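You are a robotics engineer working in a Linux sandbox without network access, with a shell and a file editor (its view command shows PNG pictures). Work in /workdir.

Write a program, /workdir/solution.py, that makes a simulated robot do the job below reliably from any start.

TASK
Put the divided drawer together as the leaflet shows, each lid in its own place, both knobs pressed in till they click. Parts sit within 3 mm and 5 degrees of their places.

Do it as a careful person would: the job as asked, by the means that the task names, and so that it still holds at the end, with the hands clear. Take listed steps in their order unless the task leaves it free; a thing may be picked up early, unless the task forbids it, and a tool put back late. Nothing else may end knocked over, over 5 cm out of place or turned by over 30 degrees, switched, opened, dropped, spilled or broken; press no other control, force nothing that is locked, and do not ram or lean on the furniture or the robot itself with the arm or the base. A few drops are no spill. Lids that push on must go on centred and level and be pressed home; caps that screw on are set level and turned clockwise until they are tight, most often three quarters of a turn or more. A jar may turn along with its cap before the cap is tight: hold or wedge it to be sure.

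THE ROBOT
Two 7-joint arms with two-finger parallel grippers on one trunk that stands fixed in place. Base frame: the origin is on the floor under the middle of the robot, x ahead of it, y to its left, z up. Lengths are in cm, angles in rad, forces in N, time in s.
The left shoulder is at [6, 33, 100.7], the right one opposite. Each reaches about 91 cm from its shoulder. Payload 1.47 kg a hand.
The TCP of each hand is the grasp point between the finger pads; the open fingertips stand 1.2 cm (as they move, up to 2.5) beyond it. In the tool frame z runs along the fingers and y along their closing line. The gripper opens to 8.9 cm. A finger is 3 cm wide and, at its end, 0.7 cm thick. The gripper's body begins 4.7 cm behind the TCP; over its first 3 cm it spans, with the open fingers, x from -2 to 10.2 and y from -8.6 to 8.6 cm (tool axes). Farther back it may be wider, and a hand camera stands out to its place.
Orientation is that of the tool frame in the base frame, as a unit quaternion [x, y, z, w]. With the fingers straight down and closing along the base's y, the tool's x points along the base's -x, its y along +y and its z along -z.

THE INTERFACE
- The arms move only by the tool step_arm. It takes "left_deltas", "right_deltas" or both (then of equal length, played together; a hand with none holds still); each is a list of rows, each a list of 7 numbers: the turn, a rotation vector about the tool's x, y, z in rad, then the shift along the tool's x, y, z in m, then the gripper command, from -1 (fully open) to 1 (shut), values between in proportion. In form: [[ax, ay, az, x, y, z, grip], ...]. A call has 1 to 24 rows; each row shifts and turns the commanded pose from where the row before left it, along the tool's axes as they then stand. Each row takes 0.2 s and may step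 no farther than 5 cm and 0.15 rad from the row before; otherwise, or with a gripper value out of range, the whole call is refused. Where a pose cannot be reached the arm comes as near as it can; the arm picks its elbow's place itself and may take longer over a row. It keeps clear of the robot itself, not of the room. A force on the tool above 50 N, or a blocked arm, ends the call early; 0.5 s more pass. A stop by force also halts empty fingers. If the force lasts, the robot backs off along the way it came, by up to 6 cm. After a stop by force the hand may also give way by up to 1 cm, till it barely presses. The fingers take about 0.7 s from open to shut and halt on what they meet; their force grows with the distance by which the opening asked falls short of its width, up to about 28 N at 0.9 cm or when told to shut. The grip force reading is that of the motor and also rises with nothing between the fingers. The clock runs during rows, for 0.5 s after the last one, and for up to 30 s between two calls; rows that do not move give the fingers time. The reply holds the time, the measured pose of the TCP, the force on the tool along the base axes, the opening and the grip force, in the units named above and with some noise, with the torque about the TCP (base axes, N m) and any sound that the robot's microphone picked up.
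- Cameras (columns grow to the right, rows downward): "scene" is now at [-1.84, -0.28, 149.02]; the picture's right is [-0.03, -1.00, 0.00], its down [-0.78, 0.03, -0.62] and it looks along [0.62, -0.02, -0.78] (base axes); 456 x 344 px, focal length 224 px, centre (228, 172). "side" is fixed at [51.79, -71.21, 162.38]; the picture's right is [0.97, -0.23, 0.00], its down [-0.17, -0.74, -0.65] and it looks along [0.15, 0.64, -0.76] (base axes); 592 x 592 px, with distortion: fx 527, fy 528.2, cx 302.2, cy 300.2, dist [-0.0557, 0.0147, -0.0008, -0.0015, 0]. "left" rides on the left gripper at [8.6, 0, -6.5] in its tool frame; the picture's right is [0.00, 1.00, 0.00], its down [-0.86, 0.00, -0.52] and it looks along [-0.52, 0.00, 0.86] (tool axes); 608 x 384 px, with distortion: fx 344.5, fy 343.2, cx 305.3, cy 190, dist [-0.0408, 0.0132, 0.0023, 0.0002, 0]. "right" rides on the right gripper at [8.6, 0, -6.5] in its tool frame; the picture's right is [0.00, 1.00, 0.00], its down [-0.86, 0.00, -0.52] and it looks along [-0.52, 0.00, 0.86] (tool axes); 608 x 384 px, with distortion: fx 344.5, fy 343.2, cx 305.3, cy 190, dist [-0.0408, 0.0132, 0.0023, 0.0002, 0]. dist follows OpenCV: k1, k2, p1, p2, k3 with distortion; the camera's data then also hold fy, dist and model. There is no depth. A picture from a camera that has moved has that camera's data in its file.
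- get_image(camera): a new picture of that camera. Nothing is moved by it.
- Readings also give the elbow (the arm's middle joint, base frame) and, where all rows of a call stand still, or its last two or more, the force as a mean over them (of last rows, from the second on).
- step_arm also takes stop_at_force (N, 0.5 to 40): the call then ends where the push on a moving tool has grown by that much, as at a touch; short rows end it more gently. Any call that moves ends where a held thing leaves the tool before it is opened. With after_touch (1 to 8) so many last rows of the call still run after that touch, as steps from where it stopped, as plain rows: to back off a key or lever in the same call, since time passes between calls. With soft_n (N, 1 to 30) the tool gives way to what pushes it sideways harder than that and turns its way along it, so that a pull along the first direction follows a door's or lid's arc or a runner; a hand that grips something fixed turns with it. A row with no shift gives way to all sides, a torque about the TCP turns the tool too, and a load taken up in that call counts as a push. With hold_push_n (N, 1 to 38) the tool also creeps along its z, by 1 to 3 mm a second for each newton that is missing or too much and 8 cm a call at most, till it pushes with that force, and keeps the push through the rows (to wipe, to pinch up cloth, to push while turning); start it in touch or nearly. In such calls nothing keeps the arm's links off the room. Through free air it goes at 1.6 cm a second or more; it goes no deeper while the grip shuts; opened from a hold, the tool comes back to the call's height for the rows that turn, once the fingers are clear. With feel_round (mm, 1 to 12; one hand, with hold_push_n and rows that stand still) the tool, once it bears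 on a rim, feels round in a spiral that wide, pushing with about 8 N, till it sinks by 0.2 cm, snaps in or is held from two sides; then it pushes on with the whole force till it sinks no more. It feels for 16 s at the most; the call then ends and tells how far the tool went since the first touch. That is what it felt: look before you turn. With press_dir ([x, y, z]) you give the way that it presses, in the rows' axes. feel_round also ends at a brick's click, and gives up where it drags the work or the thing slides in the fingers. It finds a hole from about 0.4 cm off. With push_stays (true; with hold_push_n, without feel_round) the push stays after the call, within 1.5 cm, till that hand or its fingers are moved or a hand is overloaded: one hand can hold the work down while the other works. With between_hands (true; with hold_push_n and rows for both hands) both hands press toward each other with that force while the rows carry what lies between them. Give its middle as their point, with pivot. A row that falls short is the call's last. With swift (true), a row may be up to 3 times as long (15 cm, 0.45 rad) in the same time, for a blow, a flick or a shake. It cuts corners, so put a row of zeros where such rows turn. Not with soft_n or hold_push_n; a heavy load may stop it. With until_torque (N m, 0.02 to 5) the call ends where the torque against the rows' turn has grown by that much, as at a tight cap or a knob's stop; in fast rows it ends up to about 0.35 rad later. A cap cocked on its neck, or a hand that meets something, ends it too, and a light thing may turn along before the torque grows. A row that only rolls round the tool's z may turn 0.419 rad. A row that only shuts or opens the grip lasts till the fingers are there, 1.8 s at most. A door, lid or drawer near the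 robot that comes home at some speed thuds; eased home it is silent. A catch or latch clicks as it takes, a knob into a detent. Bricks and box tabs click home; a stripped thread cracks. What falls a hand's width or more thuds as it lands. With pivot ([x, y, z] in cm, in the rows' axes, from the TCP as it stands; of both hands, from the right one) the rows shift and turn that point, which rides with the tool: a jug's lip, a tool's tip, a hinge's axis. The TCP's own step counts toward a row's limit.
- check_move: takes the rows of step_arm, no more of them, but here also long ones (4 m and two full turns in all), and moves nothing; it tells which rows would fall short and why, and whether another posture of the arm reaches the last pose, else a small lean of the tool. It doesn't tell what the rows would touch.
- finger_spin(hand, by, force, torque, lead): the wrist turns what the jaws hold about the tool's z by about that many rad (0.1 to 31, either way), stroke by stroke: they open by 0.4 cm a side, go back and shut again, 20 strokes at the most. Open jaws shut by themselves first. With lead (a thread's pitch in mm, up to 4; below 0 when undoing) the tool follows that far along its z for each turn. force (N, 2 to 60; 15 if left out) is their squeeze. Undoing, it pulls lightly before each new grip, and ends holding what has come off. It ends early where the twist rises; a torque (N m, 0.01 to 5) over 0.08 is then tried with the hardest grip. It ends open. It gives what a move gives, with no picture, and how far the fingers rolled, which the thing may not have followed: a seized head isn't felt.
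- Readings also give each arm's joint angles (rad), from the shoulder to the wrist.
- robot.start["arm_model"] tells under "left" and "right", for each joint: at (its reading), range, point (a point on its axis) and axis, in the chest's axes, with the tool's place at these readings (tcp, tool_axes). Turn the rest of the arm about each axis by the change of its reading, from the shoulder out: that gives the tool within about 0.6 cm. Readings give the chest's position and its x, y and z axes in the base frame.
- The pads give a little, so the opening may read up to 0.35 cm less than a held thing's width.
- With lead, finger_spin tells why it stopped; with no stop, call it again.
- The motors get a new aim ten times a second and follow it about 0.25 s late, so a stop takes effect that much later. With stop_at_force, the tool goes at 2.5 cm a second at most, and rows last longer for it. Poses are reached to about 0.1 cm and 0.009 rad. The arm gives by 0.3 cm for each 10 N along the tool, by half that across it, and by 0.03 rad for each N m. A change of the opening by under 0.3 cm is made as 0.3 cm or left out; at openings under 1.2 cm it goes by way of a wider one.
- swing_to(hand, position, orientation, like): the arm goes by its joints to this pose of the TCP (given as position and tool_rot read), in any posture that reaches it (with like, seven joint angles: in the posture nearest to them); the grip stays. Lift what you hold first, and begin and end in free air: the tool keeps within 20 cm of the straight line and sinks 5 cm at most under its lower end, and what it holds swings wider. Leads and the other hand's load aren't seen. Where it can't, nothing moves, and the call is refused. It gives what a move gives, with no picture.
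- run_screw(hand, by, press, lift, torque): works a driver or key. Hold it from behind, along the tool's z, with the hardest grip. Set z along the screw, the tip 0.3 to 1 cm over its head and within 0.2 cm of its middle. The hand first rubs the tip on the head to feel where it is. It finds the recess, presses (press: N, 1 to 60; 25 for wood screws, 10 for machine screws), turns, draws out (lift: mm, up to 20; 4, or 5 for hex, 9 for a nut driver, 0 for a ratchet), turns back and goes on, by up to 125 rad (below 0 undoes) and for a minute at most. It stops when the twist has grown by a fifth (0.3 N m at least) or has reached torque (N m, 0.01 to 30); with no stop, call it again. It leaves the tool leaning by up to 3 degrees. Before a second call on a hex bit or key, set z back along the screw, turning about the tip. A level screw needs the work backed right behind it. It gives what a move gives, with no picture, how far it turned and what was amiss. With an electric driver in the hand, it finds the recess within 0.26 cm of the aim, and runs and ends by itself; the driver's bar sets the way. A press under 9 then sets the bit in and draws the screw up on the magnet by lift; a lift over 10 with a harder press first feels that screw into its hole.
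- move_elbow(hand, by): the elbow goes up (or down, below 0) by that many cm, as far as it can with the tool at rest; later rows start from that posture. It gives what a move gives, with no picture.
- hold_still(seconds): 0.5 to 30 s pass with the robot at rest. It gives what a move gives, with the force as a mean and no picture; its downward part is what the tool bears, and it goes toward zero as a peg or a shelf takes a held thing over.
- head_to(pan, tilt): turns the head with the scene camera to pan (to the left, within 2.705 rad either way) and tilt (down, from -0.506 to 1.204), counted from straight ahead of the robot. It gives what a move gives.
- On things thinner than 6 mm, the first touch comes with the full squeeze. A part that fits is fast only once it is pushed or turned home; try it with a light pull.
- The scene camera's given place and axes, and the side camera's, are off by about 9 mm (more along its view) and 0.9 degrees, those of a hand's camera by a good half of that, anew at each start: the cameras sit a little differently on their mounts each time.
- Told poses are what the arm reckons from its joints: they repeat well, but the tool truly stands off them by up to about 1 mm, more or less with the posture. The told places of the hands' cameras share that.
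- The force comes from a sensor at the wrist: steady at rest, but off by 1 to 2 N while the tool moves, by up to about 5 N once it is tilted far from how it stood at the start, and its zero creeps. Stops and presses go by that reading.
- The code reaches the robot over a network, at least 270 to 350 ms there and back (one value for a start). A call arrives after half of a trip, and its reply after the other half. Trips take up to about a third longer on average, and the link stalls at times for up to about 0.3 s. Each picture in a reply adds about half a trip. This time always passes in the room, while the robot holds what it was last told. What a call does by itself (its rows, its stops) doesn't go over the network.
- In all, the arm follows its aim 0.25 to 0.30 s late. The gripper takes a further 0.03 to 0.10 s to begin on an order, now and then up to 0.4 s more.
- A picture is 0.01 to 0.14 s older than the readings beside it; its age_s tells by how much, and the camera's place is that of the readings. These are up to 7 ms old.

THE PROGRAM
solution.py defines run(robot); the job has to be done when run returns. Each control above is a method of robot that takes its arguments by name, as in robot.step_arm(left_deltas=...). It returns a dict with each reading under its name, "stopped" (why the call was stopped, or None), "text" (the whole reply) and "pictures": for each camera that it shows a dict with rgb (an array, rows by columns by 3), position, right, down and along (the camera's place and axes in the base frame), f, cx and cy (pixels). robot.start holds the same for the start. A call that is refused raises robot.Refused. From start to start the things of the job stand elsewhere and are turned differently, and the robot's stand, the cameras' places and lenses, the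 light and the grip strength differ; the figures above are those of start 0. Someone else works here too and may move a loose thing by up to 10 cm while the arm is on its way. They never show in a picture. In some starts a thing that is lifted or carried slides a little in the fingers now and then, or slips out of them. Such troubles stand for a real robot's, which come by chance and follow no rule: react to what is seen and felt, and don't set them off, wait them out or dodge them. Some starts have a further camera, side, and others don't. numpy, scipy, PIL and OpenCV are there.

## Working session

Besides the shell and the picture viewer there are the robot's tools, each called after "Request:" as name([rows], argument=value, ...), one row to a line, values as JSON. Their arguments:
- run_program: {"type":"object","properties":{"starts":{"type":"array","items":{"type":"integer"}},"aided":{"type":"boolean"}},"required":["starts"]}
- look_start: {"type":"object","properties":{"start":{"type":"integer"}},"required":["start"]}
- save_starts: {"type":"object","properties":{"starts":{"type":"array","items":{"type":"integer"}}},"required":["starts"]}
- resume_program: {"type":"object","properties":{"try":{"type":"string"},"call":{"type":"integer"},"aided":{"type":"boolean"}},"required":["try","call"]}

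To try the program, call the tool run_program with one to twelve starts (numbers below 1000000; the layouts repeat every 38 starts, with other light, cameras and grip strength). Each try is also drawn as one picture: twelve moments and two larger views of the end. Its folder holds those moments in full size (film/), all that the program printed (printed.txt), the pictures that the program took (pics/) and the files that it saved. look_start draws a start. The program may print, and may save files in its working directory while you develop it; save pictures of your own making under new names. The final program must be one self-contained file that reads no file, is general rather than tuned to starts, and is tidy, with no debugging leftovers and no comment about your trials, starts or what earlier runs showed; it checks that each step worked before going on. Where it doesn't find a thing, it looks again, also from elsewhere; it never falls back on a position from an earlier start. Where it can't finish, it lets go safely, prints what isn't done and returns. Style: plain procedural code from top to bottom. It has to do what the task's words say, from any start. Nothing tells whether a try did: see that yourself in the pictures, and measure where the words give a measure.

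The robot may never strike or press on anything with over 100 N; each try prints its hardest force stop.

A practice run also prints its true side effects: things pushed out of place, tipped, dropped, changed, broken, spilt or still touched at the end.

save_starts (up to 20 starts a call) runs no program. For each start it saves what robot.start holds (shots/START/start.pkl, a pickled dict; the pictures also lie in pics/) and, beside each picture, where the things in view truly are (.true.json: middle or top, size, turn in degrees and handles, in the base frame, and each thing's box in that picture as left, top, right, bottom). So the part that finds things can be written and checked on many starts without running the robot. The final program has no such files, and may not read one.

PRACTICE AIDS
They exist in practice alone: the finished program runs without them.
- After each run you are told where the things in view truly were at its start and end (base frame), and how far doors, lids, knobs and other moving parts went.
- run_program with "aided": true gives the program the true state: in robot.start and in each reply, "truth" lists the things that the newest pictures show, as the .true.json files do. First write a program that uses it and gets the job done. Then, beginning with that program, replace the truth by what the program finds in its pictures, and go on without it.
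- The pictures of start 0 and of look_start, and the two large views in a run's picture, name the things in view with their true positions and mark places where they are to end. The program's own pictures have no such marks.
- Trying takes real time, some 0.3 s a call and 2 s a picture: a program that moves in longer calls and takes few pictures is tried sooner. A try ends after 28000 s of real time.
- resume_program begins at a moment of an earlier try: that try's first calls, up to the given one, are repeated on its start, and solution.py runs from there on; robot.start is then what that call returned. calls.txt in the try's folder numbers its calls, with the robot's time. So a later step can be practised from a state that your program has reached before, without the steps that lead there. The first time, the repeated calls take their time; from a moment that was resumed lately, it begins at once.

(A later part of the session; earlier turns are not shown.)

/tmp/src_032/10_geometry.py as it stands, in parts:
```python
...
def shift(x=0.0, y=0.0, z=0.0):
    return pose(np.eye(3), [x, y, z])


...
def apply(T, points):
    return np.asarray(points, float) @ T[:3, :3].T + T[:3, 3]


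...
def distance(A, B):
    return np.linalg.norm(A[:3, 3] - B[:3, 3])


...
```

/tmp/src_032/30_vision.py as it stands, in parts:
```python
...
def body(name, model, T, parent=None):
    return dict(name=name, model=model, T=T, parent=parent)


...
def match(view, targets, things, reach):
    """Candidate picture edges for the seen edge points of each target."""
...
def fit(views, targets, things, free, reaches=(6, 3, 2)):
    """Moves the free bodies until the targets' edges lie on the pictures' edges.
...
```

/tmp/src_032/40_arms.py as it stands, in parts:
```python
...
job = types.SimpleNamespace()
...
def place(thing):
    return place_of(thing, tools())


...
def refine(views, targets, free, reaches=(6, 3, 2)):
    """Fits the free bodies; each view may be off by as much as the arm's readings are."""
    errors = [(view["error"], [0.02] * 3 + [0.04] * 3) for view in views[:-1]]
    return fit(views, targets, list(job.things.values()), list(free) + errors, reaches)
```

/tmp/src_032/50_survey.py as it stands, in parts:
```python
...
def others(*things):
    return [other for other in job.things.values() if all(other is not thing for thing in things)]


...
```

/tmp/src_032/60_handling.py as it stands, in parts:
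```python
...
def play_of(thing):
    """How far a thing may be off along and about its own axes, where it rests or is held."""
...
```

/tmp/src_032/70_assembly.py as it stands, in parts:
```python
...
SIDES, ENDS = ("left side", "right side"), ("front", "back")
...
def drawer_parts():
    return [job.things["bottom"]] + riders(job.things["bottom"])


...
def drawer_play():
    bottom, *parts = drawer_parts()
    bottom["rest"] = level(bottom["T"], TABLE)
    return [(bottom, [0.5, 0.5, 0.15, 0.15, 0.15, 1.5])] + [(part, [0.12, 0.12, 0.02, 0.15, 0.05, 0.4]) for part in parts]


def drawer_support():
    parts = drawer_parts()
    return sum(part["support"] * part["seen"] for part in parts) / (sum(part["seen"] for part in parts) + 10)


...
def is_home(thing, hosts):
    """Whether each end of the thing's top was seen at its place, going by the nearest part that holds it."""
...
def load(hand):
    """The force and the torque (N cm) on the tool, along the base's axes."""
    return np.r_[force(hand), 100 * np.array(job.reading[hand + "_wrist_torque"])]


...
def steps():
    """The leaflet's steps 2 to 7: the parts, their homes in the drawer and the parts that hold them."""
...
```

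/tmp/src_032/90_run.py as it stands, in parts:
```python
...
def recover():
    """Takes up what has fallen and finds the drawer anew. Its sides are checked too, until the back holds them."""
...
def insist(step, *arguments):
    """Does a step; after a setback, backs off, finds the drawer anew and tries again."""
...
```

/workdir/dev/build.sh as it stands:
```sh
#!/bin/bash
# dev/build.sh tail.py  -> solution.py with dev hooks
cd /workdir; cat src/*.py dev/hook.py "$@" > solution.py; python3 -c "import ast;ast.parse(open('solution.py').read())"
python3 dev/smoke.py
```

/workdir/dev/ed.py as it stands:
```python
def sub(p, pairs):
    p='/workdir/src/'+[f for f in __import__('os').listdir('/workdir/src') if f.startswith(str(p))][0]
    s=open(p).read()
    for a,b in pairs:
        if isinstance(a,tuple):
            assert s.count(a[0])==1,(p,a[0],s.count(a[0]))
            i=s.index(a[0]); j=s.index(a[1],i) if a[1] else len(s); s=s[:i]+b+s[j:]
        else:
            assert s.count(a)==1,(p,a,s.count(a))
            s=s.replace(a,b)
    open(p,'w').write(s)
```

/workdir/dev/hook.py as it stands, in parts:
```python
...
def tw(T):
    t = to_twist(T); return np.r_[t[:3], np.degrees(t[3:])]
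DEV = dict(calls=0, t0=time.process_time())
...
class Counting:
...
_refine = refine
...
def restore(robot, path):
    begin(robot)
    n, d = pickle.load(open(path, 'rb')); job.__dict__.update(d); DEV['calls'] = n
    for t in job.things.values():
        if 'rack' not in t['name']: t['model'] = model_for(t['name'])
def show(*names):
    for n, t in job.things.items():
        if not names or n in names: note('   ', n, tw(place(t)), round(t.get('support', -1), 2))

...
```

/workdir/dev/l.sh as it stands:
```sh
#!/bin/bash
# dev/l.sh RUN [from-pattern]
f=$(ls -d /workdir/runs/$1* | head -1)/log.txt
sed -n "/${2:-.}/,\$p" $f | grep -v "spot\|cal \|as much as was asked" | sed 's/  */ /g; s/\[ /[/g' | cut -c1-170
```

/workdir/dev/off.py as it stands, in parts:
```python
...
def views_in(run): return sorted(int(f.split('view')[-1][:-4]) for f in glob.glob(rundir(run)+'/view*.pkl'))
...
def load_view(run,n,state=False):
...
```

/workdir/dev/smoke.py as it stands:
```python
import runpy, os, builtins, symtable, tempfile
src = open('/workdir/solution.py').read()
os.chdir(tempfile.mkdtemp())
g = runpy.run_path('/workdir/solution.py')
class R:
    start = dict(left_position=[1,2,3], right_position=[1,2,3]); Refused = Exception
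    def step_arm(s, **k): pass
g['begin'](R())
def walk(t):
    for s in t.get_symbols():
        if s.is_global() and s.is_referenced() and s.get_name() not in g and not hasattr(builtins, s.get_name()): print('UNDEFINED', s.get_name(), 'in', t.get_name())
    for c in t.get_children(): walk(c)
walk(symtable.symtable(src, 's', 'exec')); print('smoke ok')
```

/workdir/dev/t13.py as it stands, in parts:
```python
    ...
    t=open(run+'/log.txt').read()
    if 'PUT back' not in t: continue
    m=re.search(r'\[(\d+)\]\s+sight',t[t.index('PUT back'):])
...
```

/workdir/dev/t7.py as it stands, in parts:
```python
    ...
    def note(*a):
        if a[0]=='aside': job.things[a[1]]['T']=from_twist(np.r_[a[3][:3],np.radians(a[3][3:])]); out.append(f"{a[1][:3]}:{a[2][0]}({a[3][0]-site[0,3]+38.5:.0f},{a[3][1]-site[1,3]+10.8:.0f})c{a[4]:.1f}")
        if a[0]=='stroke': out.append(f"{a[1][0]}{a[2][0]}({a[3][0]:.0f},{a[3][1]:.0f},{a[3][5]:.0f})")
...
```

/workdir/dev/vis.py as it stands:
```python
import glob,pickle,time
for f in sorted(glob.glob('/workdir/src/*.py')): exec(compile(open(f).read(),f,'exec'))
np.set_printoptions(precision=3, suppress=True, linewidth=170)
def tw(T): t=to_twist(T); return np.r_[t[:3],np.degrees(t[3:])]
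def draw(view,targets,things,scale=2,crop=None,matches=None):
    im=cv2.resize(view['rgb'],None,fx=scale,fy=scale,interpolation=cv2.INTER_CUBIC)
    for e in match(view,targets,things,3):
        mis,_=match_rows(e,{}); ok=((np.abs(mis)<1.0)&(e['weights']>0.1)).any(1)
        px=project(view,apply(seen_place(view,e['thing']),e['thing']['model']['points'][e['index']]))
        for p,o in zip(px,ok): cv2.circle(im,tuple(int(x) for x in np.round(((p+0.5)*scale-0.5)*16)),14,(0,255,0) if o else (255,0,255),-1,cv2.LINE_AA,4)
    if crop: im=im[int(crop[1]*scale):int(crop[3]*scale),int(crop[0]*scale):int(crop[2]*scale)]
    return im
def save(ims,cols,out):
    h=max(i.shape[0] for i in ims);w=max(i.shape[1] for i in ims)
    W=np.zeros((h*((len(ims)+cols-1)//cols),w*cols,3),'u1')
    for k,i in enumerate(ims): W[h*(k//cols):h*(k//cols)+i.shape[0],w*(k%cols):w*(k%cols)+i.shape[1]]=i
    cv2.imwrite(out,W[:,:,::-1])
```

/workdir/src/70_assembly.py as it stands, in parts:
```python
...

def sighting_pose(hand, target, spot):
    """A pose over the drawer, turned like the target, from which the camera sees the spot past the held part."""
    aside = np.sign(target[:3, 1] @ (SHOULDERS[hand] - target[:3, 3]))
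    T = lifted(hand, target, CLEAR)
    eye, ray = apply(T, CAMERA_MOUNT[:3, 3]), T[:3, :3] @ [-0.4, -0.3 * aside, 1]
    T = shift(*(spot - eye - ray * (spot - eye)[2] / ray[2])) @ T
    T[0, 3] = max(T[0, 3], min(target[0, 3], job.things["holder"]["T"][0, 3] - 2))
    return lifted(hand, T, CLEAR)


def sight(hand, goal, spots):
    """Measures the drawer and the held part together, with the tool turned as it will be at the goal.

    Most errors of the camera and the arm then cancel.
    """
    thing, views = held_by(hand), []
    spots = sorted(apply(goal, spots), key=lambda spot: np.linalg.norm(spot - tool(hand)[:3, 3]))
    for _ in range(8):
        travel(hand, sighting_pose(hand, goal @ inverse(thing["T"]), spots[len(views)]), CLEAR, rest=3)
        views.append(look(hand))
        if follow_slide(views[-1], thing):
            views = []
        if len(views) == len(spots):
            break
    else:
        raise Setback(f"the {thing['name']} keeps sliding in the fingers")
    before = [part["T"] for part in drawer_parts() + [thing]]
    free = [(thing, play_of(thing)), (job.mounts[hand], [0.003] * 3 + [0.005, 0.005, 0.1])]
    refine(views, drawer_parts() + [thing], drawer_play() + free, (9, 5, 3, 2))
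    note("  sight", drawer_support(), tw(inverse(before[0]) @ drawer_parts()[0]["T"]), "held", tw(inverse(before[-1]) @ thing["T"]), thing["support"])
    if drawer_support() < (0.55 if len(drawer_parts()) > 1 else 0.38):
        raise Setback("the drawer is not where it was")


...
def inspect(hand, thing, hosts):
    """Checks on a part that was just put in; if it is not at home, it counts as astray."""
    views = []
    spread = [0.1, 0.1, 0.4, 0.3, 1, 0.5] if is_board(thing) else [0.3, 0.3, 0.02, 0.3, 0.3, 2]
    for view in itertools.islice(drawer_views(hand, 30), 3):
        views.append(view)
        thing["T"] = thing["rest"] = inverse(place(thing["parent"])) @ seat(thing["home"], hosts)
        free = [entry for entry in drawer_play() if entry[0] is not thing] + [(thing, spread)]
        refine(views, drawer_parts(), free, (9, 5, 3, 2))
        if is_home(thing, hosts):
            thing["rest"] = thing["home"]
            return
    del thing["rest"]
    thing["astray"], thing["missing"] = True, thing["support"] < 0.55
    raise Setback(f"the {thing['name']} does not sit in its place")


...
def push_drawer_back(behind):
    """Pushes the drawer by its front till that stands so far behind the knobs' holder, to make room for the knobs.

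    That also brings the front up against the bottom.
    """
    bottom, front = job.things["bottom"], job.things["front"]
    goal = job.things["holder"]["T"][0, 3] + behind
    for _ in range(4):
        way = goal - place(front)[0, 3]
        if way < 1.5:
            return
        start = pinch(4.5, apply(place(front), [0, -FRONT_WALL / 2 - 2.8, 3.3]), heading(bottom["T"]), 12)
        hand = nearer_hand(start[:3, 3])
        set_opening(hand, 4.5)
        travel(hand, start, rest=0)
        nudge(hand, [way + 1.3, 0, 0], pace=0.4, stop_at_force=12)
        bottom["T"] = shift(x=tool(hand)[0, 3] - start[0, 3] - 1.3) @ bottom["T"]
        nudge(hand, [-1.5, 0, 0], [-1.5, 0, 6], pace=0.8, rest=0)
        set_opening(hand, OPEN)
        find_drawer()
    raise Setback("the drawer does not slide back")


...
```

```bash
cd /workdir; cat > /tmp/o.py <<'EOF'
exec(open('/workdir/dev/off.py').read())
import re
for d in sorted(glob.glob('/workdir/runs/029*')+glob.glob('/workdir/runs/032*')+glob.glob('/workdir/runs/031*')+glob.glob('/workdir/runs/030*')):
    L=open(d+'/log.txt').read().split('\n')
    i=[k for k,l in enumerate(L) if 'PUT front' in l]
    if not i: continue
    j=next((k for k in range(i[0],len(L)) if '  sight' in L[k]),None)
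    if j is None: continue
    n=int(re.match(r'\[(\d+)\]',L[j]).group(1))
    th=pickle.load(open(d+f'/view{n:03d}.pkl','rb'))['things']
    a=apply(th['left side'][0],[-8,0,6]); b=apply(th['right side'][0],[-8,0,6])
    a2=apply(th['left side'][0],[8,0,6]); b2=apply(th['right side'][0],[8,0,6])
    e=next((k for k in range(j,len(L)) if 'inspect' in L[k] or 'SETBACK' in L[k]),len(L))
    c=[]
    for k in range(j,e):
        if '  step' in L[k]:
            h=float(L[k].split('[')[2].split()[2])
            if 5.3<h<6.4: c.append(round(h,1))
    print(d[-12:], 'front gap %.2f rear gap %.2f  x %.2f %.2f  y %.2f %.2f'%(a[1]-b[1]-26.5,a2[1]-b2[1]-26.5,a[0]+8.55,b[0]+8.55,a[1]-13.25,b[1]+13.25),c)
EOF
python3 /tmp/o.py; grep -n "TAIL\|def front_model\|def side_model" src/20_models.py; sed -n '/^def side_model/,/^def divider/p' src/20_models.py
```

```text
029_start305 front gap -0.01 rear gap 0.05  x 0.04 -0.06  y -0.06 -0.05 []
029_start306 front gap 0.30 rear gap -0.02  x -0.01 -0.05  y 0.39 0.09 []
029_start308 front gap 0.22 rear gap -0.04  x -0.30 -0.32  y 0.35 0.13 [6.2, 6.2]
029_start310 front gap 0.21 rear gap 0.01  x -0.01 -0.01  y 0.09 -0.11 []
029_start325 front gap 0.19 rear gap -0.02  x -0.05 -0.01  y 0.15 -0.05 [6.3]
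029_start328 front gap 0.25 rear gap 0.07  x 0.01 -0.04  y 0.31 0.07 [5.9]
029_start330 front gap 0.16 rear gap 0.01  x 0.06 -0.06  y 0.05 -0.10 []
029_start331 front gap 0.15 rear gap -0.04  x 0.03 -0.07  y 0.04 -0.11 []
029_start332 front gap 0.21 rear gap 0.02  x 0.06 -0.07  y 0.06 -0.15 []
029_start333 front gap 0.46 rear gap 0.07  x 0.16 -0.14  y 0.21 -0.25 [6.1, 6.1, 6.1, 5.9, 5.8, 5.7, 5.5]
029_start335 front gap 0.14 rear gap -0.01  x 0.05 -0.05  y 0.05 -0.08 []
030_start202 front gap 0.36 rear gap 0.02  x -0.01 -0.03  y 0.34 -0.01 [6.0, 6.0]
030_start305 front gap 0.17 rear gap 0.03  x 0.03 -0.05  y 0.07 -0.09 []
030_start308 front gap 0.12 rear gap -0.02  x -0.04 -0.21  y -0.04 -0.15 []
030_start327 front gap 0.15 rear gap 0.00  x -0.02 0.01  y 0.09 -0.06 []
030_start330 front gap 0.17 rear gap 0.03  x -0.18 -0.18  y 0.04 -0.14 [6.2]
030_start332 front gap 0.09 rear gap -0.00  x -0.04 -0.01  y 0.02 -0.07 []
031_start202 front gap 0.37 rear gap 0.10  x 0.04 -0.05  y 0.32 -0.05 [5.9]
031_start308 front gap 0.05 rear gap -0.06  x 0.08 -0.10  y -0.04 -0.09 []
031_start320 front gap 0.21 rear gap 0.08  x 0.12 -0.10  y 0.05 -0.15 [6.0, 5.9, 5.8]
031_start327 front gap 0.17 rear gap -0.01  x -0.03 0.01  y 0.07 -0.10 [6.0]
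031_start330 front gap 0.10 rear gap 0.02  x -0.17 -0.14  y 0.04 -0.06 []
031_start340 front gap 0.16 rear gap -0.01  x -0.04 0.01  y 0.10 -0.06 []
032_start320 front gap 0.21 rear gap -0.00  x 0.14 -0.13  y 0.04 -0.17 [6.0, 6.0, 5.6]
032_start400 front gap 0.24 rear gap -0.00  x 0.04 -0.03  y 0.18 -0.06 []
032_start401 front gap 0.13 rear gap -0.04  x -0.06 -0.14  y 0.04 -0.09 []
032_start402 front gap 0.15 rear gap -0.03  x 0.05 -0.07  y 0.05 -0.11 []
032_start403 front gap 0.10 rear gap -0.04  x 0.14 -0.16  y -0.06 -0.16 []
032_start404 front gap 0.16 rear gap 0.00  x 0.01 -0.04  y 0.06 -0.10 []
032_start405 front gap 0.21 rear gap -0.01  x 0.02 -0.04  y 0.08 -0.12 []
032_start406 front gap 0.15 rear gap 0.05  x 0.05 -0.07  y 0.03 -0.12 []
032_start407 front gap 0.20 rear gap 0.02  x -0.05 0.02  y 0.14 -0.06 [6.1, 6.1, 5.7]
032_start412 front gap 0.27 rear gap 0.09  x -0.04 0.04  y 0.14 -0.14 [6.0, 6.0, 6.0, 5.9, 5.8, 5.8]
032_start415 front gap 0.28 rear gap 0.01  x 0.01 0.00  y 0.15 -0.14 [6.0]
032_start417 front gap 0.15 rear gap 0.02  x 0.05 -0.06  y 0.03 -0.12 []
14:TAIL_TOP = 6.1
50:def side_model(inward):
61:    pieces += dovetail(front, -0.9, 0.6, 1.0, FLOOR, TAIL_TOP)
74:def front_model():
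76:    deep, floor, stop = face - 0.93, face - GROOVE_DEPTH, TAIL_TOP + 0.05
def side_model(inward):
    """x counts from the middle of the drawer's inside; the grooves open toward y = inward."""
    front, rear, slot = -INNER_DEPTH / 2, 9.8, INNER_DEPTH / 2 + WALL / 2
    outer, face = -WALL / 2, WALL / 2
    deep, shallow, zs = face - 0.53, face - GROOVE_DEPTH, (FLOOR + 0.04, WALL_TOP)
    pieces = [box((front, rear), (outer, deep), (0, WALL_TOP)), box((front, rear), (deep, face), (0, 0.46)),
              prism([(slot + 0.5, deep), (slot + 0.34, face), (rear, face), (rear, deep)], zs),
              prism([(slot - 0.5, deep), (slot - 0.34, face), (ROWS[1] + GROOVE / 2, face),
                     (ROWS[1] + GROOVE / 2, deep)], zs)]
    pieces += [box(xs, (deep, face), zs) for xs in lands(front, rear, ROWS, GROOVE)[:2]]
    pieces += [box((x - GROOVE / 2, x + GROOVE / 2), (deep, shallow), zs) for x in ROWS]
    pieces += dovetail(front, -0.9, 0.6, 1.0, FLOOR, TAIL_TOP)
    return solid([piece * [1, inward, 1] for piece in pieces])


def back_model():
    half, zs, floor = INNER_WIDTH / 2 - 0.03, (0, WALL_TOP - FLOOR), WALL / 2 - GROOVE_DEPTH
    pieces = [box((-half, half), (-WALL / 2, floor), zs)]
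    pieces += [box(xs, (floor, WALL / 2), zs) for xs in lands(-half, half, COLUMNS, GROOVE)]
    for sign in (-1, 1):
        pieces += dovetail(sign * half, sign * 0.53, 0.6, 0.88, zs[1], 0)
    return solid(pieces)


def front_model():
    half, slot, face = 14.88, (INNER_WIDTH + WALL) / 2, FRONT_WALL / 2
    deep, floor, stop = face - 0.93, face - GROOVE_DEPTH, TAIL_TOP + 0.05
    inner = COLUMNS[-1] + GROOVE / 2
    pieces = [box((-half, half), (-face, deep), (0, WALL_TOP)), box((-inner, inner), (deep, floor), (0, WALL_TOP)),
              box((-inner, inner), (floor, face), (0, FLOOR))]
    pieces += [box(xs, (floor, face), (FLOOR, WALL_TOP)) for xs in lands(-half, half, COLUMNS, GROOVE)[1:-1]]
    for sign in (-1, 1):
        ends = [prism([(inner, deep), (inner, face), (slot - 0.35, face), (slot - 0.56, deep)], (0, stop)),
                prism([(half, deep), (half, face), (slot + 0.35, face), (slot + 0.56, deep)], (0, stop)),
                box((inner, half), (deep, face), (stop, WALL_TOP))]
        pieces += [piece * [sign, 1, 1] for piece in ends]
    return solid(pieces)


def divider_model(length, cuts, slots_up):
```

```bash
cd /workdir; cat > /tmp/o.py <<'EOF'
exec(open('/workdir/dev/off.py').read())
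run='032_start412'
def homes():
    for names,hs,hosts in list(steps())[:4]:
        t=job.things[names[0]]; t['home']=hs[0]; t['rest']=hs[0]
    job.things['bottom']['home']=np.eye(4)
def st(): print([(k[:5],tw(t['T']).round(2)[[0,1,5]].tolist(),round(t.get('detail',0),2)) for k,t in job.things.items() if k in('left side','right side','back','bottom')])
for a,b in ((226,(246,248)),(278,(305,307)),(347,(373,375))):
  for sd in (0.12,0.3):
    load_view(run,a,True); keep={k:job.things[k]['T'].copy() for k in ('left side','right side','back')}
    if a==278: print(tw(keep['left side']))
    v1=load_view(run,b[0],True); v2=load_view(run,b[1],True); homes()
    for k,T in keep.items(): job.things[k]['T']=T; 
    for k in SIDES: job.things[k]['rest']=job.things[k]['T']
    thing=job.things['front']; hand=thing['parent']
    free=[(thing, play_of(thing)), (job.mounts[hand], [0.003] * 3 + [0.005, 0.005, 0.1])]
    pl=[(p,[sd]+s[1:] if 'side' in p['name'] else s) for p,s in drawer_play()]
    _refine([v1,v2], drawer_parts()+[thing], pl+free,(9,5,3,2)); print(a,sd,round(drawer_support(),2),end=' '); st()
EOF
python3 /tmp/o.py
```

```text
226 0.12 0.79 [('left ', [0.2, 13.34, 0.02], np.float64(0.73)), ('back', [7.84, 0.15, 88.41], np.float64(0.81)), ('right', [-0.35, -13.38, 1.91], np.float64(0.42)), ('botto', [63.81, 5.26, -2.01], np.float64(0.66))]
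226 0.3 0.73 [('left ', [0.16, 13.28, 0.33], np.float64(0.77)), ('back', [7.91, 0.1, 88.6], np.float64(0.68)), ('right', [-0.89, -13.52, 2.13], np.float64(0.27)), ('botto', [63.8, 5.35, -2.21], np.float64(0.73))]
[ 0.496 13.385  0.014 -0.308  0.009 -0.514]
278 0.12 0.63 [('left ', [0.98, 13.44, 0.73], np.float64(0.3)), ('back', [8.41, -0.15, 87.85], np.float64(0.42)), ('right', [-0.22, -13.38, 1.9], np.float64(0.43)), ('botto', [63.77, 5.37, -2.23], np.float64(0.48))]
[ 0.496 13.385  0.014 -0.308  0.009 -0.514]
278 0.3 0.45 [('left ', [0.99, 13.44, 0.64], np.float64(0.3)), ('back', [8.28, -0.09, 88.13], np.float64(0.39)), ('right', [0.39, -13.64, 2.5], np.float64(0.12)), ('botto', [63.77, 5.39, -2.15], np.float64(0.47))]
347 0.12 0.78 [('left ', [0.47, 13.27, 1.09], np.float64(0.76)), ('back', [8.11, 0.15, 88.24], np.float64(0.67)), ('right', [-0.59, -13.41, 1.84], np.float64(0.59)), ('botto', [64.01, 5.48, -2.27], np.float64(0.36))]
347 0.3 0.78 [('left ', [0.48, 13.3, 1.05], np.float64(0.76)), ('back', [8.11, 0.17, 88.21], np.float64(0.67)), ('right', [-0.59, -13.39, 1.81], np.float64(0.58)), ('botto', [64.01, 5.44, -2.25], np.float64(0.34))]
```

```bash
cd /workdir; grep -n "BOTTOM_HALF\|INNER_WIDTH" src/20_models.py | head; sed -n '/^def bottom_model/,/^def /p' src/20_models.py; cat > /tmp/o.py <<'EOF'
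exec(open('/workdir/dev/off.py').read())
import re
for d in sorted(glob.glob('/workdir/runs/032*')):
    L=open(d+'/log.txt').read().split('\n')
    i=[k for k,l in enumerate(L) if 'PUT back' in l]
    j=next((k for k in range(i[0],len(L)) if '  sight' in L[k]),None)
    n=int(re.match(r'\[(\d+)\]',L[j]).group(1))
    th=pickle.load(open(d+f'/view{n:03d}.pkl','rb'))['things']
    a=apply(th['left side'][0],[-8,0,6]); b=apply(th['right side'][0],[-8,0,6])
    a2=apply(th['left side'][0],[8,0,6]); b2=apply(th['right side'][0],[8,0,6])
    print(d[-12:], 'front gap %.2f rear gap %.2f  x %.2f %.2f  y %.2f %.2f'%(a[1]-b[1]-26.5,a2[1]-b2[1]-26.5,a[0]+8.55,b[0]+8.55,a[1]-13.25,b[1]+13.25), sum('tail' in l for l in L), [re.sub(' +',' ',l)[-38:] for l in L if ' slid ' in l][-1:])
EOF
python3 /tmp/o.py; ls dev/r*.py; cat dev/r5.py
```

```text
6:INNER_WIDTH, INNER_DEPTH = 25.4, 15.0
10:BOTTOM_HALF = (8.05, 13.15)
45:    x, y = BOTTOM_HALF
66:    half, zs, floor = INNER_WIDTH / 2 - 0.03, (0, WALL_TOP - FLOOR), WALL / 2 - GROOVE_DEPTH
75:    half, slot, face = 14.88, (INNER_WIDTH + WALL) / 2, FRONT_WALL / 2
def bottom_model():
    x, y = BOTTOM_HALF
    tongue = np.r_[box((-x, x), (-y + 0.15, y - 0.15), (0.5, FLOOR)), box((-x, x), (-y, y), (0.6, FLOOR - 0.1))]
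    return solid([box((-x, x), (-y + 0.5, y - 0.5), (0, 0.5)), tongue])


def side_model(inward):
032_start320 front gap 0.13 rear gap 0.08  x -0.01 -0.22  y 0.15 0.02 13 ['0.163] [-0.27 -0.97 -0.42 16. -9. 4. ]']
032_start400 front gap 0.22 rear gap 0.22  x -0.08 -0.18  y 0.42 0.21 12 [' 0.118] [-0.18 0.45 -0.4 -5. -6. -1. ]']
032_start401 front gap 0.16 rear gap 0.10  x -0.15 -0.32  y 0.34 0.18 12 ['7 -0.098] [-0.52 -0.15 0. 3. -8. -1. ]']
032_start402 front gap 0.12 rear gap 0.09  x -0.16 -0.27  y 0.22 0.10 12 ['11 -0.358] [-0.36 0.5 0.11 1. -9. 4. ]']
032_start403 front gap 0.10 rear gap 0.08  x 0.05 -0.40  y 0.13 0.03 12 [' -0.201] [ 0.01 0.32 0.03 -7. -4. 0. ]']
032_start404 front gap 0.17 rear gap 0.20  x -0.15 -0.12  y 0.22 0.05 12 ['001] [ -0.22 -0.06 -0.48 -3. -15. 0. ]']
032_start405 front gap 0.11 rear gap 0.10  x -0.04 -0.29  y 0.20 0.10 12 ['0.422] [ 0.37 -0.45 -0.04 7. -2. -3. ]']
032_start406 front gap 0.08 rear gap 0.09  x -0.05 -0.35  y 0.20 0.12 12 ['5 -0.142] [ 0.01 0.4 -0.5 -6. -7. 2. ]']
032_start407 front gap 0.08 rear gap 0.09  x -0.18 -0.23  y 0.18 0.10 13 [' 0.09 ] [-0.69 0.19 -0.15 -4. -8. 1. ]']
032_start412 front gap 0.14 rear gap 0.14  x -0.20 -0.27  y 0.08 -0.06 18 ['7 0.047] [ 0.2 0.79 -0.44 2. -17. 2. ]']
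032_start415 front gap 0.24 rear gap 0.21  x -0.21 -0.23  y 0.26 0.02 12 [' 0.036] [-0.14 0.51 -0.53 -6. -7. 0. ]']
032_start417 front gap 0.11 rear gap 0.12  x -0.22 -0.26  y 0.18 0.07 12 ['1 0.129] [-0.05 0.22 0.19 -2. -5. 1. ]']
dev/r0.py
dev/r1.py
dev/r10.py
dev/r2.py
dev/r3.py
dev/r4.py
dev/r5.py
dev/r6.py
dev/r7.py
dev/r8.py
dev/r9.py
dev/rect.py
def run(robot):
    begin(Counting(robot))
    for h in HANDS:
        s = 1 if h == 'left' else -1
        unwind(h)
        for mode in (0, 1):
            for k in range(2):
                for T in (shift(47, s * 30, 82) @ pointing(0), shift(38, -s * 8, 84) @ pointing(0), shift(47, s * 38, 82) @ pointing(0), shift(46, -s * 5, 86) @ pointing(-90 * s), shift(30, s * 10, 86) @ pointing(90 * s)):
                    try: travel(h, shift(z=8) @ T)
                    except Setback as e: note(e)
                    if mode: job.reading = job.robot.move_elbow(hand=h, by=20)
                park(h)
                if mode: job.reading = job.robot.move_elbow(hand=h, by=20)
            unwind(h)
```

```bash
cd /workdir; grep -n "^def others" -A3 src/*.py; grep -n "^def body" -A4 src/*.py; cat > /tmp/o.py <<'EOF'
exec(open('/workdir/dev/off.py').read())
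import re
def test(run,b):
    vs=[load_view(run,n,True) for n in b]
    for v in vs: v['mount']=vs[-1]['mount']
    out=[]
    for k in SIDES:
        side=job.things[k]; t0=time.process_time()
        copies=[body(k, side['model'], side['T'] @ shift(x), side['parent']) for x in np.arange(-1.5,1.6,0.25)]
        for c in copies: fit(vs,[c],[c]+others(side),[(c,[0.2,0.05,0.02,0.1,0.05,0.3])],(4,2))
        best=max(copies,key=lambda c:c['detail'])
        out.append(f"{k[:1]} now {side['T'][0,3]:.2f} d{copies[6]['detail']:.2f} best {best['T'][0,3]:.2f} d{best['detail']:.2f} far {max(c['detail'] for c in copies if distance(c['T'],best['T'])>0.3):.2f}")
    print(run,b,*out,round(time.process_time()-t0,1),sep=' | ')
for b in ((246,248),(305,307),(373,375)): test('032_start412',b)
for d in sorted(glob.glob('/workdir/runs/032*')):
    L=open(d+'/log.txt').read().split('\n')
    i=[k for k,l in enumerate(L) if 'PUT front' in l]
    j=next((k for k in range(i[0],len(L)) if '  sight' in L[k]),None)
    n=int(re.match(r'\[(\d+)\]',L[j]).group(1)); run=d.split('/')[-1]
    test(run,[m for m in views_in(run) if m<=n][-2:])
EOF
python3 /tmp/o.py
```

```text
src/50_survey.py:34:def others(*things):
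src/50_survey.py-35-    return [other for other in job.things.values() if all(other is not thing for thing in things)]
src/50_survey.py-36-
src/50_survey.py-37-
src/30_vision.py:7:def body(name, model, T, parent=None):
src/30_vision.py-8-    return dict(name=name, model=model, T=T, parent=parent)
src/30_vision.py-9-
src/30_vision.py-10-
src/30_vision.py-11-def chain(thing):
032_start412 | (246, 248) | l now -0.91 d0.41 best 0.45 d0.69 far 0.41 | r now -0.59 d0.81 best -0.59 d0.84 far 0.45 | 0.3
032_start412 | (305, 307) | l now -0.60 d0.37 best 0.10 d0.71 far 0.47 | r now -0.67 d0.79 best -0.67 d0.79 far 0.51 | 0.3
032_start412 | (373, 375) | l now -0.26 d0.34 best 0.50 d0.77 far 0.48 | r now -0.55 d0.87 best -0.56 d0.90 far 0.44 | 0.3
032_start320 | [225, 227] | l now -0.41 d0.72 best -0.42 d0.74 far 0.45 | r now -0.68 d0.81 best -0.68 d0.81 far 0.44 | 0.3
032_start400 | [193, 195] | l now -0.51 d0.62 best -0.47 d0.65 far 0.45 | r now -0.58 d0.73 best -0.58 d0.73 far 0.45 | 0.3
032_start401 | [219, 221] | l now -0.61 d0.71 best -0.61 d0.72 far 0.46 | r now -0.69 d0.86 best -0.69 d0.90 far 0.45 | 0.3
032_start402 | [246, 248] | l now -0.50 d0.78 best -0.50 d0.78 far 0.42 | r now -0.62 d0.88 best -0.63 d0.88 far 0.41 | 0.3
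032_start403 | [248, 250] | l now -0.41 d0.85 best -0.41 d0.85 far 0.44 | r now -0.71 d0.87 best -0.71 d0.87 far 0.40 | 0.3
032_start404 | [203, 205] | l now -0.54 d0.70 best -0.53 d0.70 far 0.45 | r now -0.59 d0.80 best -0.60 d0.80 far 0.46 | 0.3
032_start405 | [196, 198] | l now -0.53 d0.68 best -0.53 d0.69 far 0.39 | r now -0.59 d0.84 best -0.60 d0.84 far 0.49 | 0.3
032_start406 | [215, 217] | l now -0.50 d0.77 best -0.50 d0.79 far 0.47 | r now -0.62 d0.78 best -0.62 d0.80 far 0.43 | 0.3
032_start407 | [205, 207] | l now -0.60 d0.70 best -0.62 d0.70 far 0.38 | r now -0.53 d0.81 best -0.53 d0.81 far 0.43 | 0.3
032_start412 | [186, 188] | l now -0.59 d0.69 best -0.59 d0.71 far 0.39 | r now -0.51 d0.85 best -0.52 d0.85 far 0.50 | 0.3
032_start415 | [274, 276] | l now -0.54 d0.77 best -0.55 d0.77 far 0.44 | r now -0.55 d0.87 best -0.55 d0.87 far 0.43 | 0.3
032_start417 | [188, 190] | l now -0.50 d0.73 best -0.50 d0.73 far 0.37 | r now -0.61 d0.87 best -0.62 d0.87 far 0.42 | 0.3
```

```bash
cd /workdir; cat > /tmp/e1.py <<'EOF'
exec(open('/workdir/dev/ed.py').read())
sub(70,[
('''def sighting_pose(hand, target, spot):''',
'''def measure_drawer(views, thing, free):
    """Fits the drawer and the part that goes into it. A front that misses a tail may have shoved a side along."""
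    targets = [part for part in drawer_parts() if part is not thing] + [thing]
    refine(views, targets, free, (9, 5, 3, 2))
    for side in [job.things[name] for name in SIDES if thing["name"] == "front"]:
        copies = [body(side["name"], side["model"], side["T"] @ shift(x), side["parent"]) for x in np.arange(-1.5, 1.6, 0.25)]
        for copy in copies:
            fit(views, [copy], [copy] + others(side), [(copy, [0.2, 0.05, 0.02, 0.1, 0.05, 0.3])], (4, 2))
        best = max(copies, key=lambda copy: copy["detail"])
        if best["detail"] > side["detail"] + 0.12 and distance(best["T"], side["T"]) > 0.3:
            note("SHOVED", side["name"], tw(side["T"]), tw(best["T"]), side["detail"], best["detail"])
            side["T"] = side["rest"] = best["T"]
            refine(views, targets, free, (4, 3, 2))


def sighting_pose(hand, target, spot):'''),
('''    refine(views, drawer_parts() + [thing], drawer_play() + free, (9, 5, 3, 2))
''','''    measure_drawer(views, thing, drawer_play() + free)
'''),
('''        free = [entry for entry in drawer_play() if entry[0] is not thing] + [(thing, spread)]
        refine(views, drawer_parts(), free, (9, 5, 3, 2))
        if is_home(thing, hosts):
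            thing["rest"] = thing["home"]
            return''',
'''        measure_drawer(views, thing, [entry for entry in drawer_play() if entry[0] is not thing] + [(thing, spread)])
        if is_home(thing, hosts):
            for part in filter(is_placed, drawer_parts()):
                part["rest"] = part["home"]
            return'''),
('''    for _ in range(4):
        way = goal - place(front)[0, 3]''','''    for _ in range(7):
        way = goal - place(front)[0, 3]'''),
('''pace=0.4, stop_at_force=12)
        bottom["T"] = shift(x=tool''','''pace=0.4, stop_at_force=15)
        bottom["T"] = shift(x=tool'''),
])
EOF
python3 /tmp/e1.py; cat dev/r7.py dev/r9.py | head -50; grep -n CHECKPOINT runs/032_start412/log.txt | head -8; grep -n CHECKPOINT runs/029_start333/log.txt | head -8
```

```text
def run(robot):
    restore(Counting(robot), '/workdir/runs/018_start20/ck_s12.pkl')
    try:
        knob = job.things['right knob']; holder = job.things['holder']; bottom = job.things['bottom']
        c = apply(place(knob), [-1, 0, 0])
        park('right'); park('left')
        for n, y in (('left knob', 2.6), ('right knob', -2.6)): job.things[n]['T'] = shift(-0.15, y, 2.93) @ turn(y=-6)
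        for lean in (-45, -58):
            look_at('right', apply(place(job.things['front']), [0, -0.9, 4]), 24, 170, lean)
        park('right')
        knob['home'] = shift(MIDDLE - 9.3, -5.2, HOLE_HEIGHT)
        grasp = pinch(KNOB, [KNOB_HEAD - 0.1, 0, 0], 0, 12) @ shift(z=1.1)
        take('right', knob, grasp)
        note('in hand', tw(knob['T']))
        park('right')
        goal = seat(knob['home'], ['front'])
        block = seat(shift(MIDDLE + 8.6, -5.2, 0), ['back']) @ pinch(OPEN, [1.55 + 0.2, 0, 3.5])
        travel('left', shift(x=1) @ block); go('left', block, pace=0.3, rest=3)
        job.busy = None
        keep = knob['T']
        sight('right', goal @ inverse(knob['T']), apply(goal, [[1, 0, 3.3]]))
        note('in hand', tw(knob['T']))
        knob['T'] = keep
        goal = seat(knob['home'], ['front'])
        target, inward = goal @ inverse(knob["T"]), goal[:3, 0]
        travel('right', shift(*(-1.9 * inward)) @ target, CLEAR, rest=3)
        go('right', shift(*(-1.4 * inward)) @ target, pace=0.2, rest=3)
        checkpoint('knob')
        free, free2 = load('right'), load('left')
        for _ in range(16):
            nudge('right', 0.2 * inward, rest=3)
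            push = load('right') - free
            note("  knob", tw(inverse(goal) @ place(knob)), push, 'L', (load('left') - free2)[:3], tool('left')[:3, 3])
            if 'heard' in job.reading['text']: note(job.reading['text'], list(job.reading))
            if abs(push[0]) > 16: break
        look('right')
        nudge('right', -0.3 * inward, rest=3); note("  back", tw(inverse(goal) @ place(knob)), load('right') - free)
        let_go('right', bottom)
        nudge('left', [1, 0, 0]); nudge('left', [0, 0, 6], pace=1)
        park('left')
        look_at('right', goal[:3, 3], 17, 0, 10)
        checkpoint('k2')
        knob['T'] = knob['home']
        refine([look('right')], drawer_parts(), drawer_play(), (12, 8, 5, 3))
        press_knob('right', knob)
        look_at('right', goal[:3, 3], 17, 0, 10)
    except Setback as e:
        note('SETBACK', e); print('setback', e)
def run(robot):
    cases = {'027_start201': (60.2, 31.7, 148), '027_start202': (45.5, 37.6, 154), '027_start208': (61.1, 34.2, 163)}
33:[52] CHECKPOINT survey cpu 50.178 robot time 156.4
47:[71] CHECKPOINT bottom cpu 56.149 robot time 211.3
59:[95] CHECKPOINT s0 cpu 56.938 robot time 262.4
71:[119] CHECKPOINT s1 cpu 57.749 robot time 312.3
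101:[172] CHECKPOINT s2 cpu 59.01 robot time 419.5
226:[418] CHECKPOINT s3 cpu 84.717 robot time 992.6
240:[459] CHECKPOINT s4 cpu 86.778 robot time 1077.3
252:[499] CHECKPOINT s5 cpu 88.479 robot time 1158.6
34:[52] CHECKPOINT survey cpu 32.291 robot time 133.6
59:[96] CHECKPOINT bottom cpu 40.486 robot time 249.7
71:[120] CHECKPOINT s0 cpu 41.12 robot time 297.3
83:[144] CHECKPOINT s1 cpu 41.814 robot time 344.8
109:[191] CHECKPOINT s2 cpu 42.799 robot time 436.7
182:[302] CHECKPOINT s3 cpu 53.296 robot time 702.1
195:[342] CHECKPOINT s4 cpu 55.153 robot time 780.7
210:[384] CHECKPOINT s5 cpu 57.009 robot time 861.8
```

```bash
cd /workdir; cat > dev/r11.py <<'EOF'
def run(robot):
    restore(Counting(robot), '/workdir/runs/032_start412/ck_s2.pkl')
    try:
        insist(put_next)
        note("front in"); show('left side', 'right side', 'back', 'front', 'bottom')
        insist(put_next)
        show('left side', 'right side', 'back', 'front', 'bottom')
    except Setback as e:
        note('GAVE UP', e)
EOF
dev/build.sh dev/r11.py
```

```text
UNDEFINED k in top
smoke ok
```

Request:
resume_program(try="032_start412", call=172)

```text
start 412: the program ran to its end; ended at 607 s after 89 calls; force stops 0; side effects: none; picture: runs/033_start412/film.png
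truly, at the start (base frame, cm): drawer bottom middle [68.2, 5.3, 74.5], turned 79.0 degrees; left drawer side middle [72.7, 23.5, 78.1], turned -90.0 degrees; right drawer side middle [75.7, -21.5, 78.1], turned -90.0 degrees; drawer back middle [72.0, 37.0, 77.6], turned 0.0 degrees; oak drawer front middle [72.0, 42.0, 78.1], turned 0.0 degrees; long divider middle [72.0, 32.5, 76.6], turned 0.0 degrees; long divider middle [72.0, 28.0, 76.6], turned 0.0 degrees; short divider middle [75.0, -26.0, 76.6], turned 0.0 degrees; short divider middle [75.0, -30.5, 76.6], turned 0.0 degrees; short divider middle [75.0, -35.0, 76.6], turned 0.0 degrees; short divider middle [75.0, -39.5, 76.6], turned 0.0 degrees; walnut lid middle [63.0, -47.7, 75.3], turned -83.0 degrees; maple lid middle [72.3, -14.3, 75.3], turned -21.0 degrees; cherry lid middle [59.0, -25.8, 75.3], turned 40.0 degrees; walnut knob middle [58.1, -12.9, 76.9], turned -90.0 degrees; walnut knob middle [58.1, -18.1, 76.9], turned -90.0 degrees
truly, at the end (base frame, cm): drawer bottom middle [64.0, 5.1, 74.5], turned 89.0 degrees; left drawer side middle [64.3, 18.3, 77.5], turned -90.0 degrees; right drawer side middle [64.1, -8.2, 77.5], turned -90.0 degrees; drawer back middle [71.5, 5.0, 78.0], turned -90.0 degrees; oak drawer front middle [54.8, 5.1, 77.5], turned -90.0 degrees; long divider middle [72.0, 32.5, 76.6], turned 0.0 degrees; long divider middle [60.9, 5.1, 77.0], turned -90.0 degrees; short divider middle [75.0, -26.0, 76.6], turned 0.0 degrees; short divider middle [75.0, -30.5, 76.6], turned 0.0 degrees; short divider middle [75.0, -35.0, 76.6], turned 0.0 degrees; short divider middle [75.0, -39.5, 76.6], turned 0.0 degrees; walnut lid middle [63.0, -47.7, 75.3], turned -83.0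 degrees; maple lid middle [72.3, -14.3, 75.3], turned -21.0 degrees; cherry lid middle [59.0, -25.8, 75.3], turned 40.0 degrees; walnut knob middle [58.1, -12.9, 76.9], turned -90.0 degrees; walnut knob middle [58.1, -18.1, 76.9], turned -90.0 degrees
```

```bash
cd /workdir; dev/l.sh 033_start412 | head -40 | cut -c1-150
```

```text
[172] PUT front left 0.509 [0. 0. 6.2 180. 0. 0. ] [-8.95 0. 0. 0. 0. -90. ]
[177] take front left [-0.047 -0.011 -0.036 -0.279 0.099 -0.08 ] 0.961 0.892 178
[182] gripped 1.79 27.3 [-0.24 -0.16 1. ]
[183] first 0.724 [0.015 -0.025 0.044 0.001 0.112 -0.053]
[186] in hand 0.87 0.92 -0.027
[188] in hand 0.92 0.92 0.003
[188] sight 0.869 [-0.178 -0.01 0.016 0.002 0.175 -0.22 ] held [-0.001 -0.027 0.021 0.006 -0.017 0.001] 0.825
[190] in hand 0.77 0.91 -0.031
[191] over [-0.065 -0.043 6.57 -0.078 0.211 0.207]
[195] step [-0.055 0.056 5.99 0.003 0.292 0.288] [0.1 0.13 0.57 18. -2. -2. ]
[196] in hand 0.9 0.9 0.01
[196] bears -18.069
[197] step [-0.069 0.067 5.97 0.571 0.053 0.043] [0.09 -0.35 1.84 25. -2. 0. ]
[197] bears -13.685
[215] step [-0.033 0.015 -0.05 0.087 -0.274 0.288] [-0.57 0.59 4.48 -2. 9. -3. ]
[220] inspect front [-0. -0.23 -0.01] [0.01 -0.18 -0.12] 0.854 260 0.861 [64.039 4.952 -0.541]
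[220] front in
[220] left side [63.587 18.238 73.98 -0.338 -0.433 -0.505] 0.82
[220] back [71.53 4.892 75.12 -0.86 -0.329 89.366] 0.93
[220] front [54.876 5.096 73.921 0.32 -0.479 -90.396] 0.85
[220] right side [63.353 -8.27 74.112 -0.531 -0.426 -0.505] 0.83
[220] bottom [64.039 4.952 74.053 -0.313 -0.432 -0.541] 0.94
[220] PUT long divider 1 left 0.529 [0. 0. 3.167 180. 0. 0. ] [-3.15 0. 1. 0. 0. -90. ]
[226] take long divider 1 left [0.048 0. 0.072 -0.097 -0.044 -0.072] 0.898 0.773 186
[231] gripped 0.59 27.5 [-0.07 -0.18 -0.42]
[232] first 0.844 [0.035 -0.022 0.033 0.001 0.038 0.051]
[235] in hand 0.38 0.79 0.992
[235] SLID long divider 1 [0. -0.013 -0.992 0.007 -0.193 -0.073]
[237] in hand 0.79 0.79 -0.006
[239] in hand 0.77 0.77 -0.018
[239] sight 0.858 [0.025 0.023 -0.077 0.228 0.101 -0.134] held [0.032 -0.029 0.018 0.009 -0.014 0.002] 0.733
[241] in hand 0.76 0.76 -0.011
[241] over [-0.068 0.077 6.845 0.009 0.239 -0.032]
[256] step [-0.064 0.067 0.065 0.01 -0.085 -0.032] [-0.2 -0.59 2.11 -22. -9. 1. ]
[261] inspect long divider 1 [-0.07 -0.01 -0.12] [-0.06 -0.02 -0.06] 0.862 167 0.865 [64.047 5.043 -0.588]
[261] left side [63.635 18.273 74.031 -0.131 -0.324 -0.509] 0.81
[261] back [71.547 4.97 75.111 -0.435 -0.31 89.473] 0.95
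[261] front [54.896 5.117 73.989 0.184 -0.29 -90.493] 0.85
[261] right side [63.416 -8.218 74.063 -0.19 -0.327 -0.501] 0.83
[261] bottom [64.047 5.043 74.052 -0.077 -0.327 -0.588] 0.97
```

```bash
cd /workdir; cat > dev/r11.py <<'EOF'
def run(robot):
    restore(Counting(robot), '/workdir/runs/032_start412/ck_s2.pkl')
    d = pickle.load(open('/workdir/runs/032_start412/view226.pkl', 'rb')); DEV['calls'] = 226
    for n, (T, p) in d['things'].items():
        job.things[n]['T'] = T; job.things[n]['parent'] = job.things[p] if p else None
    f = job.things['front']; f['astray'] = True; f['home'] = list(steps())[3][1][0]; job.busy = 'left'
    try:
        recover()
        insist(put_next)
        note("front in"); show('left side', 'right side', 'back', 'front', 'bottom')
        insist(put_next)
        show('left side', 'right side', 'back', 'front', 'bottom')
    except Setback as e:
        note('GAVE UP', e)
EOF
dev/build.sh dev/r11.py
```

```text
UNDEFINED k in top
smoke ok
```

Request:
resume_program(try="032_start412", call=226)

```text
start 412: the program ran to its end; ended at 850 s after 110 calls; force stops 0; side effects: drawer front is still touched; picture: runs/034_start412/film.png
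truly, at the start (base frame, cm): drawer bottom middle [68.2, 5.3, 74.5], turned 79.0 degrees; left drawer side middle [72.7, 23.5, 78.1], turned -90.0 degrees; right drawer side middle [75.7, -21.5, 78.1], turned -90.0 degrees; drawer back middle [72.0, 37.0, 77.6], turned 0.0 degrees; oak drawer front middle [72.0, 42.0, 78.1], turned 0.0 degrees; long divider middle [72.0, 32.5, 76.6], turned 0.0 degrees; long divider middle [72.0, 28.0, 76.6], turned 0.0 degrees; short divider middle [75.0, -26.0, 76.6], turned 0.0 degrees; short divider middle [75.0, -30.5, 76.6], turned 0.0 degrees; short divider middle [75.0, -35.0, 76.6], turned 0.0 degrees; short divider middle [75.0, -39.5, 76.6], turned 0.0 degrees; walnut lid middle [63.0, -47.7, 75.3], turned -83.0 degrees; maple lid middle [72.3, -14.3, 75.3], turned -21.0 degrees; cherry lid middle [59.0, -25.8, 75.3], turned 40.0 degrees; walnut knob middle [58.1, -12.9, 76.9], turned -90.0 degrees; walnut knob middle [58.1, -18.1, 76.9], turned -90.0 degrees
truly, at the end (base frame, cm): drawer bottom middle [63.6, 5.1, 74.5], turned 88.0 degrees; left drawer side middle [66.9, 18.4, 77.5], turned -95.0 degrees; right drawer side middle [63.3, -8.3, 77.5], turned -92.0 degrees; drawer back middle [72.5, 4.6, 77.9], turned -98.0 degrees; oak drawer front middle [66.0, -38.8, 89.6], turned -180.0 degrees; long divider middle [72.0, 32.5, 76.6], turned 0.0 degrees; long divider middle [72.0, 28.0, 76.6], turned 0.0 degrees; short divider middle [75.0, -26.0, 76.6], turned 0.0 degrees; short divider middle [75.0, -30.5, 76.6], turned 0.0 degrees; short divider middle [75.0, -35.0, 76.6], turned 0.0 degrees; short divider middle [75.0, -39.5, 76.6], turned 0.0 degrees; walnut lid middle [63.0, -47.7, 75.3], turned -83.0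 degrees; maple lid middle [72.3, -14.3, 75.3], turned -21.0 degrees; cherry lid middle [59.0, -25.8, 75.3], turned 40.0 degrees; walnut knob middle [58.1, -12.9, 76.9], turned -90.0 degrees; walnut knob middle [58.1, -18.1, 76.9], turned -90.0 degrees
```

```bash
cd /workdir; dev/l.sh 034_start412 | head -70 | cut -c1-150
```

```text
[232] find drawer 0.617 [0.165 0.02 -0.045 -0.351 -0.032 -0.644] 0.819
[232] PUT front right 0.426 [-0. -0. 6.2 0. 180. 0. ] [-8.95 0. 0. 0. 0. -90. ]
[237] take front right [0.077 -0.244 -0.169 -0.515 -0.641 0.959] 0.876 0.832 217
[242] gripped 1.79 27.9 [-0.89 -0.57 0.44]
[243] first 0.723 [-0.019 0.004 -0.044 -0.003 -0.03 0.462]
[246] in hand 0.75 0.75 0.022
[248] in hand 0.81 0.81 0.027
[248] SHOVED left side [-0.457 13.384 0.007 -0.111 0.003 0.263] [0.252 13.382 0. -0.12 -0.005 0.259] 0.358 0.763
[248] sight 0.864 [0.055 -0.015 0.103 0.639 0.144 0.324] held [-0.013 -0.011 -0.062 -0.019 -0.065 -0.038] 0.849
[250] in hand 0.77 0.8 0.029
[251] over [-0.011 0.033 6.519 0.139 0.026 0.177]
[254] step [-0.087 0.088 6.14 0.287 0.517 0.256] [-0.66 0.01 1.52 20. -4. 1. ]
[255] in hand 0.79 0.8 0.027
[255] bears -13.231
[256] step [-0.089 0.088 6.119 0.291 0.355 -0.147] [-0.18 0.45 1.58 29. -5. 1. ]
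[256] bears -18.47
[257] step [-0.043 0.122 6.119 0.212 0.272 -0.147] [-0.44 0.19 1.69 33. -5. 3. ]
[257] bears -19.591
[258] step [-0.025 -0.004 6.119 -0.033 0.346 0.015] [-0.38 -0.32 1.13 18. -3. 1. ]
[258] bears -15.956
[259] step [-0.061 0.054 6.129 -0.028 0.184 -0.068] [-0.24 0.24 1.43 24. -4. 1. ]
[259] bears -16.87
[271] step [-0.066 0.118 1.049 0.3 0.031 0.015] [-0.68 -0.46 3.24 0. -4. 0. ]
[272] step [-0.072 0.11 1.009 0.212 0.272 0.015] [-1.21 -1.27 6.18 9. -1. 2. ]
[273] in hand 0.68 0.68 0.012
[273] bears -1.419
[274] step [-0.132 0.085 0.969 0.296 0.193 0.094] [0.28 1.82 4.99 9. -3. -2. ]
[274] bears -1.859
[275] step [-0.086 0.117 0.969 0.301 0.031 0.094] [-0.41 0.05 5.74 -13. -7. -5. ]
[276] bears 2.232
[277] step [-0.149 -0.148 0.969 0.379 0.114 0.177] [0.3 1.76 5.3 -11. -9. -3. ]
[278] bears 2.021
[279] step [-0.23 -0.291 0.929 0.296 0.193 -0.068] [0.03 1.54 5.14 10. -9. -3. ]
[280] bears -1.998
[281] step [-0.156 -0.538 0.919 0.296 0.193 0.015] [-0.34 1.28 5.48 18. -10. 0. ]
[282] bears -3.324
[283] step [-0.04 -0.653 0.909 0.379 0.114 0.177] [1.17 0.47 5.02 42. -16. 4. ]
[283] SETBACK the front does not go down its grooves
[288] find drawer 0.581 [0.2 -0.256 0.172 -0.477 0.075 -3.687] 0.709
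[296] find drawer 0.577 [-0.074 0.025 0.173 -0.486 0.077 0.276] 0.723
[304] find drawer 0.565 [-0.087 0.027 0.15 -0.475 0.063 0.229] 0.766
[312] find drawer 0.538 [0.181 -0.038 0.156 -0.492 0.045 -0.519] 0.721
[320] find drawer 0.581 [-0.009 0.071 0.119 -0.49 0.127 -0.163] 0.713
[328] find drawer 0.57 [-0.118 -0.06 0.22 -0.472 0.029 0.629] 0.761
[336] find drawer 0.578 [-0.125 -0.046 0.102 -0.372 0.128 -0.103] 0.727
```

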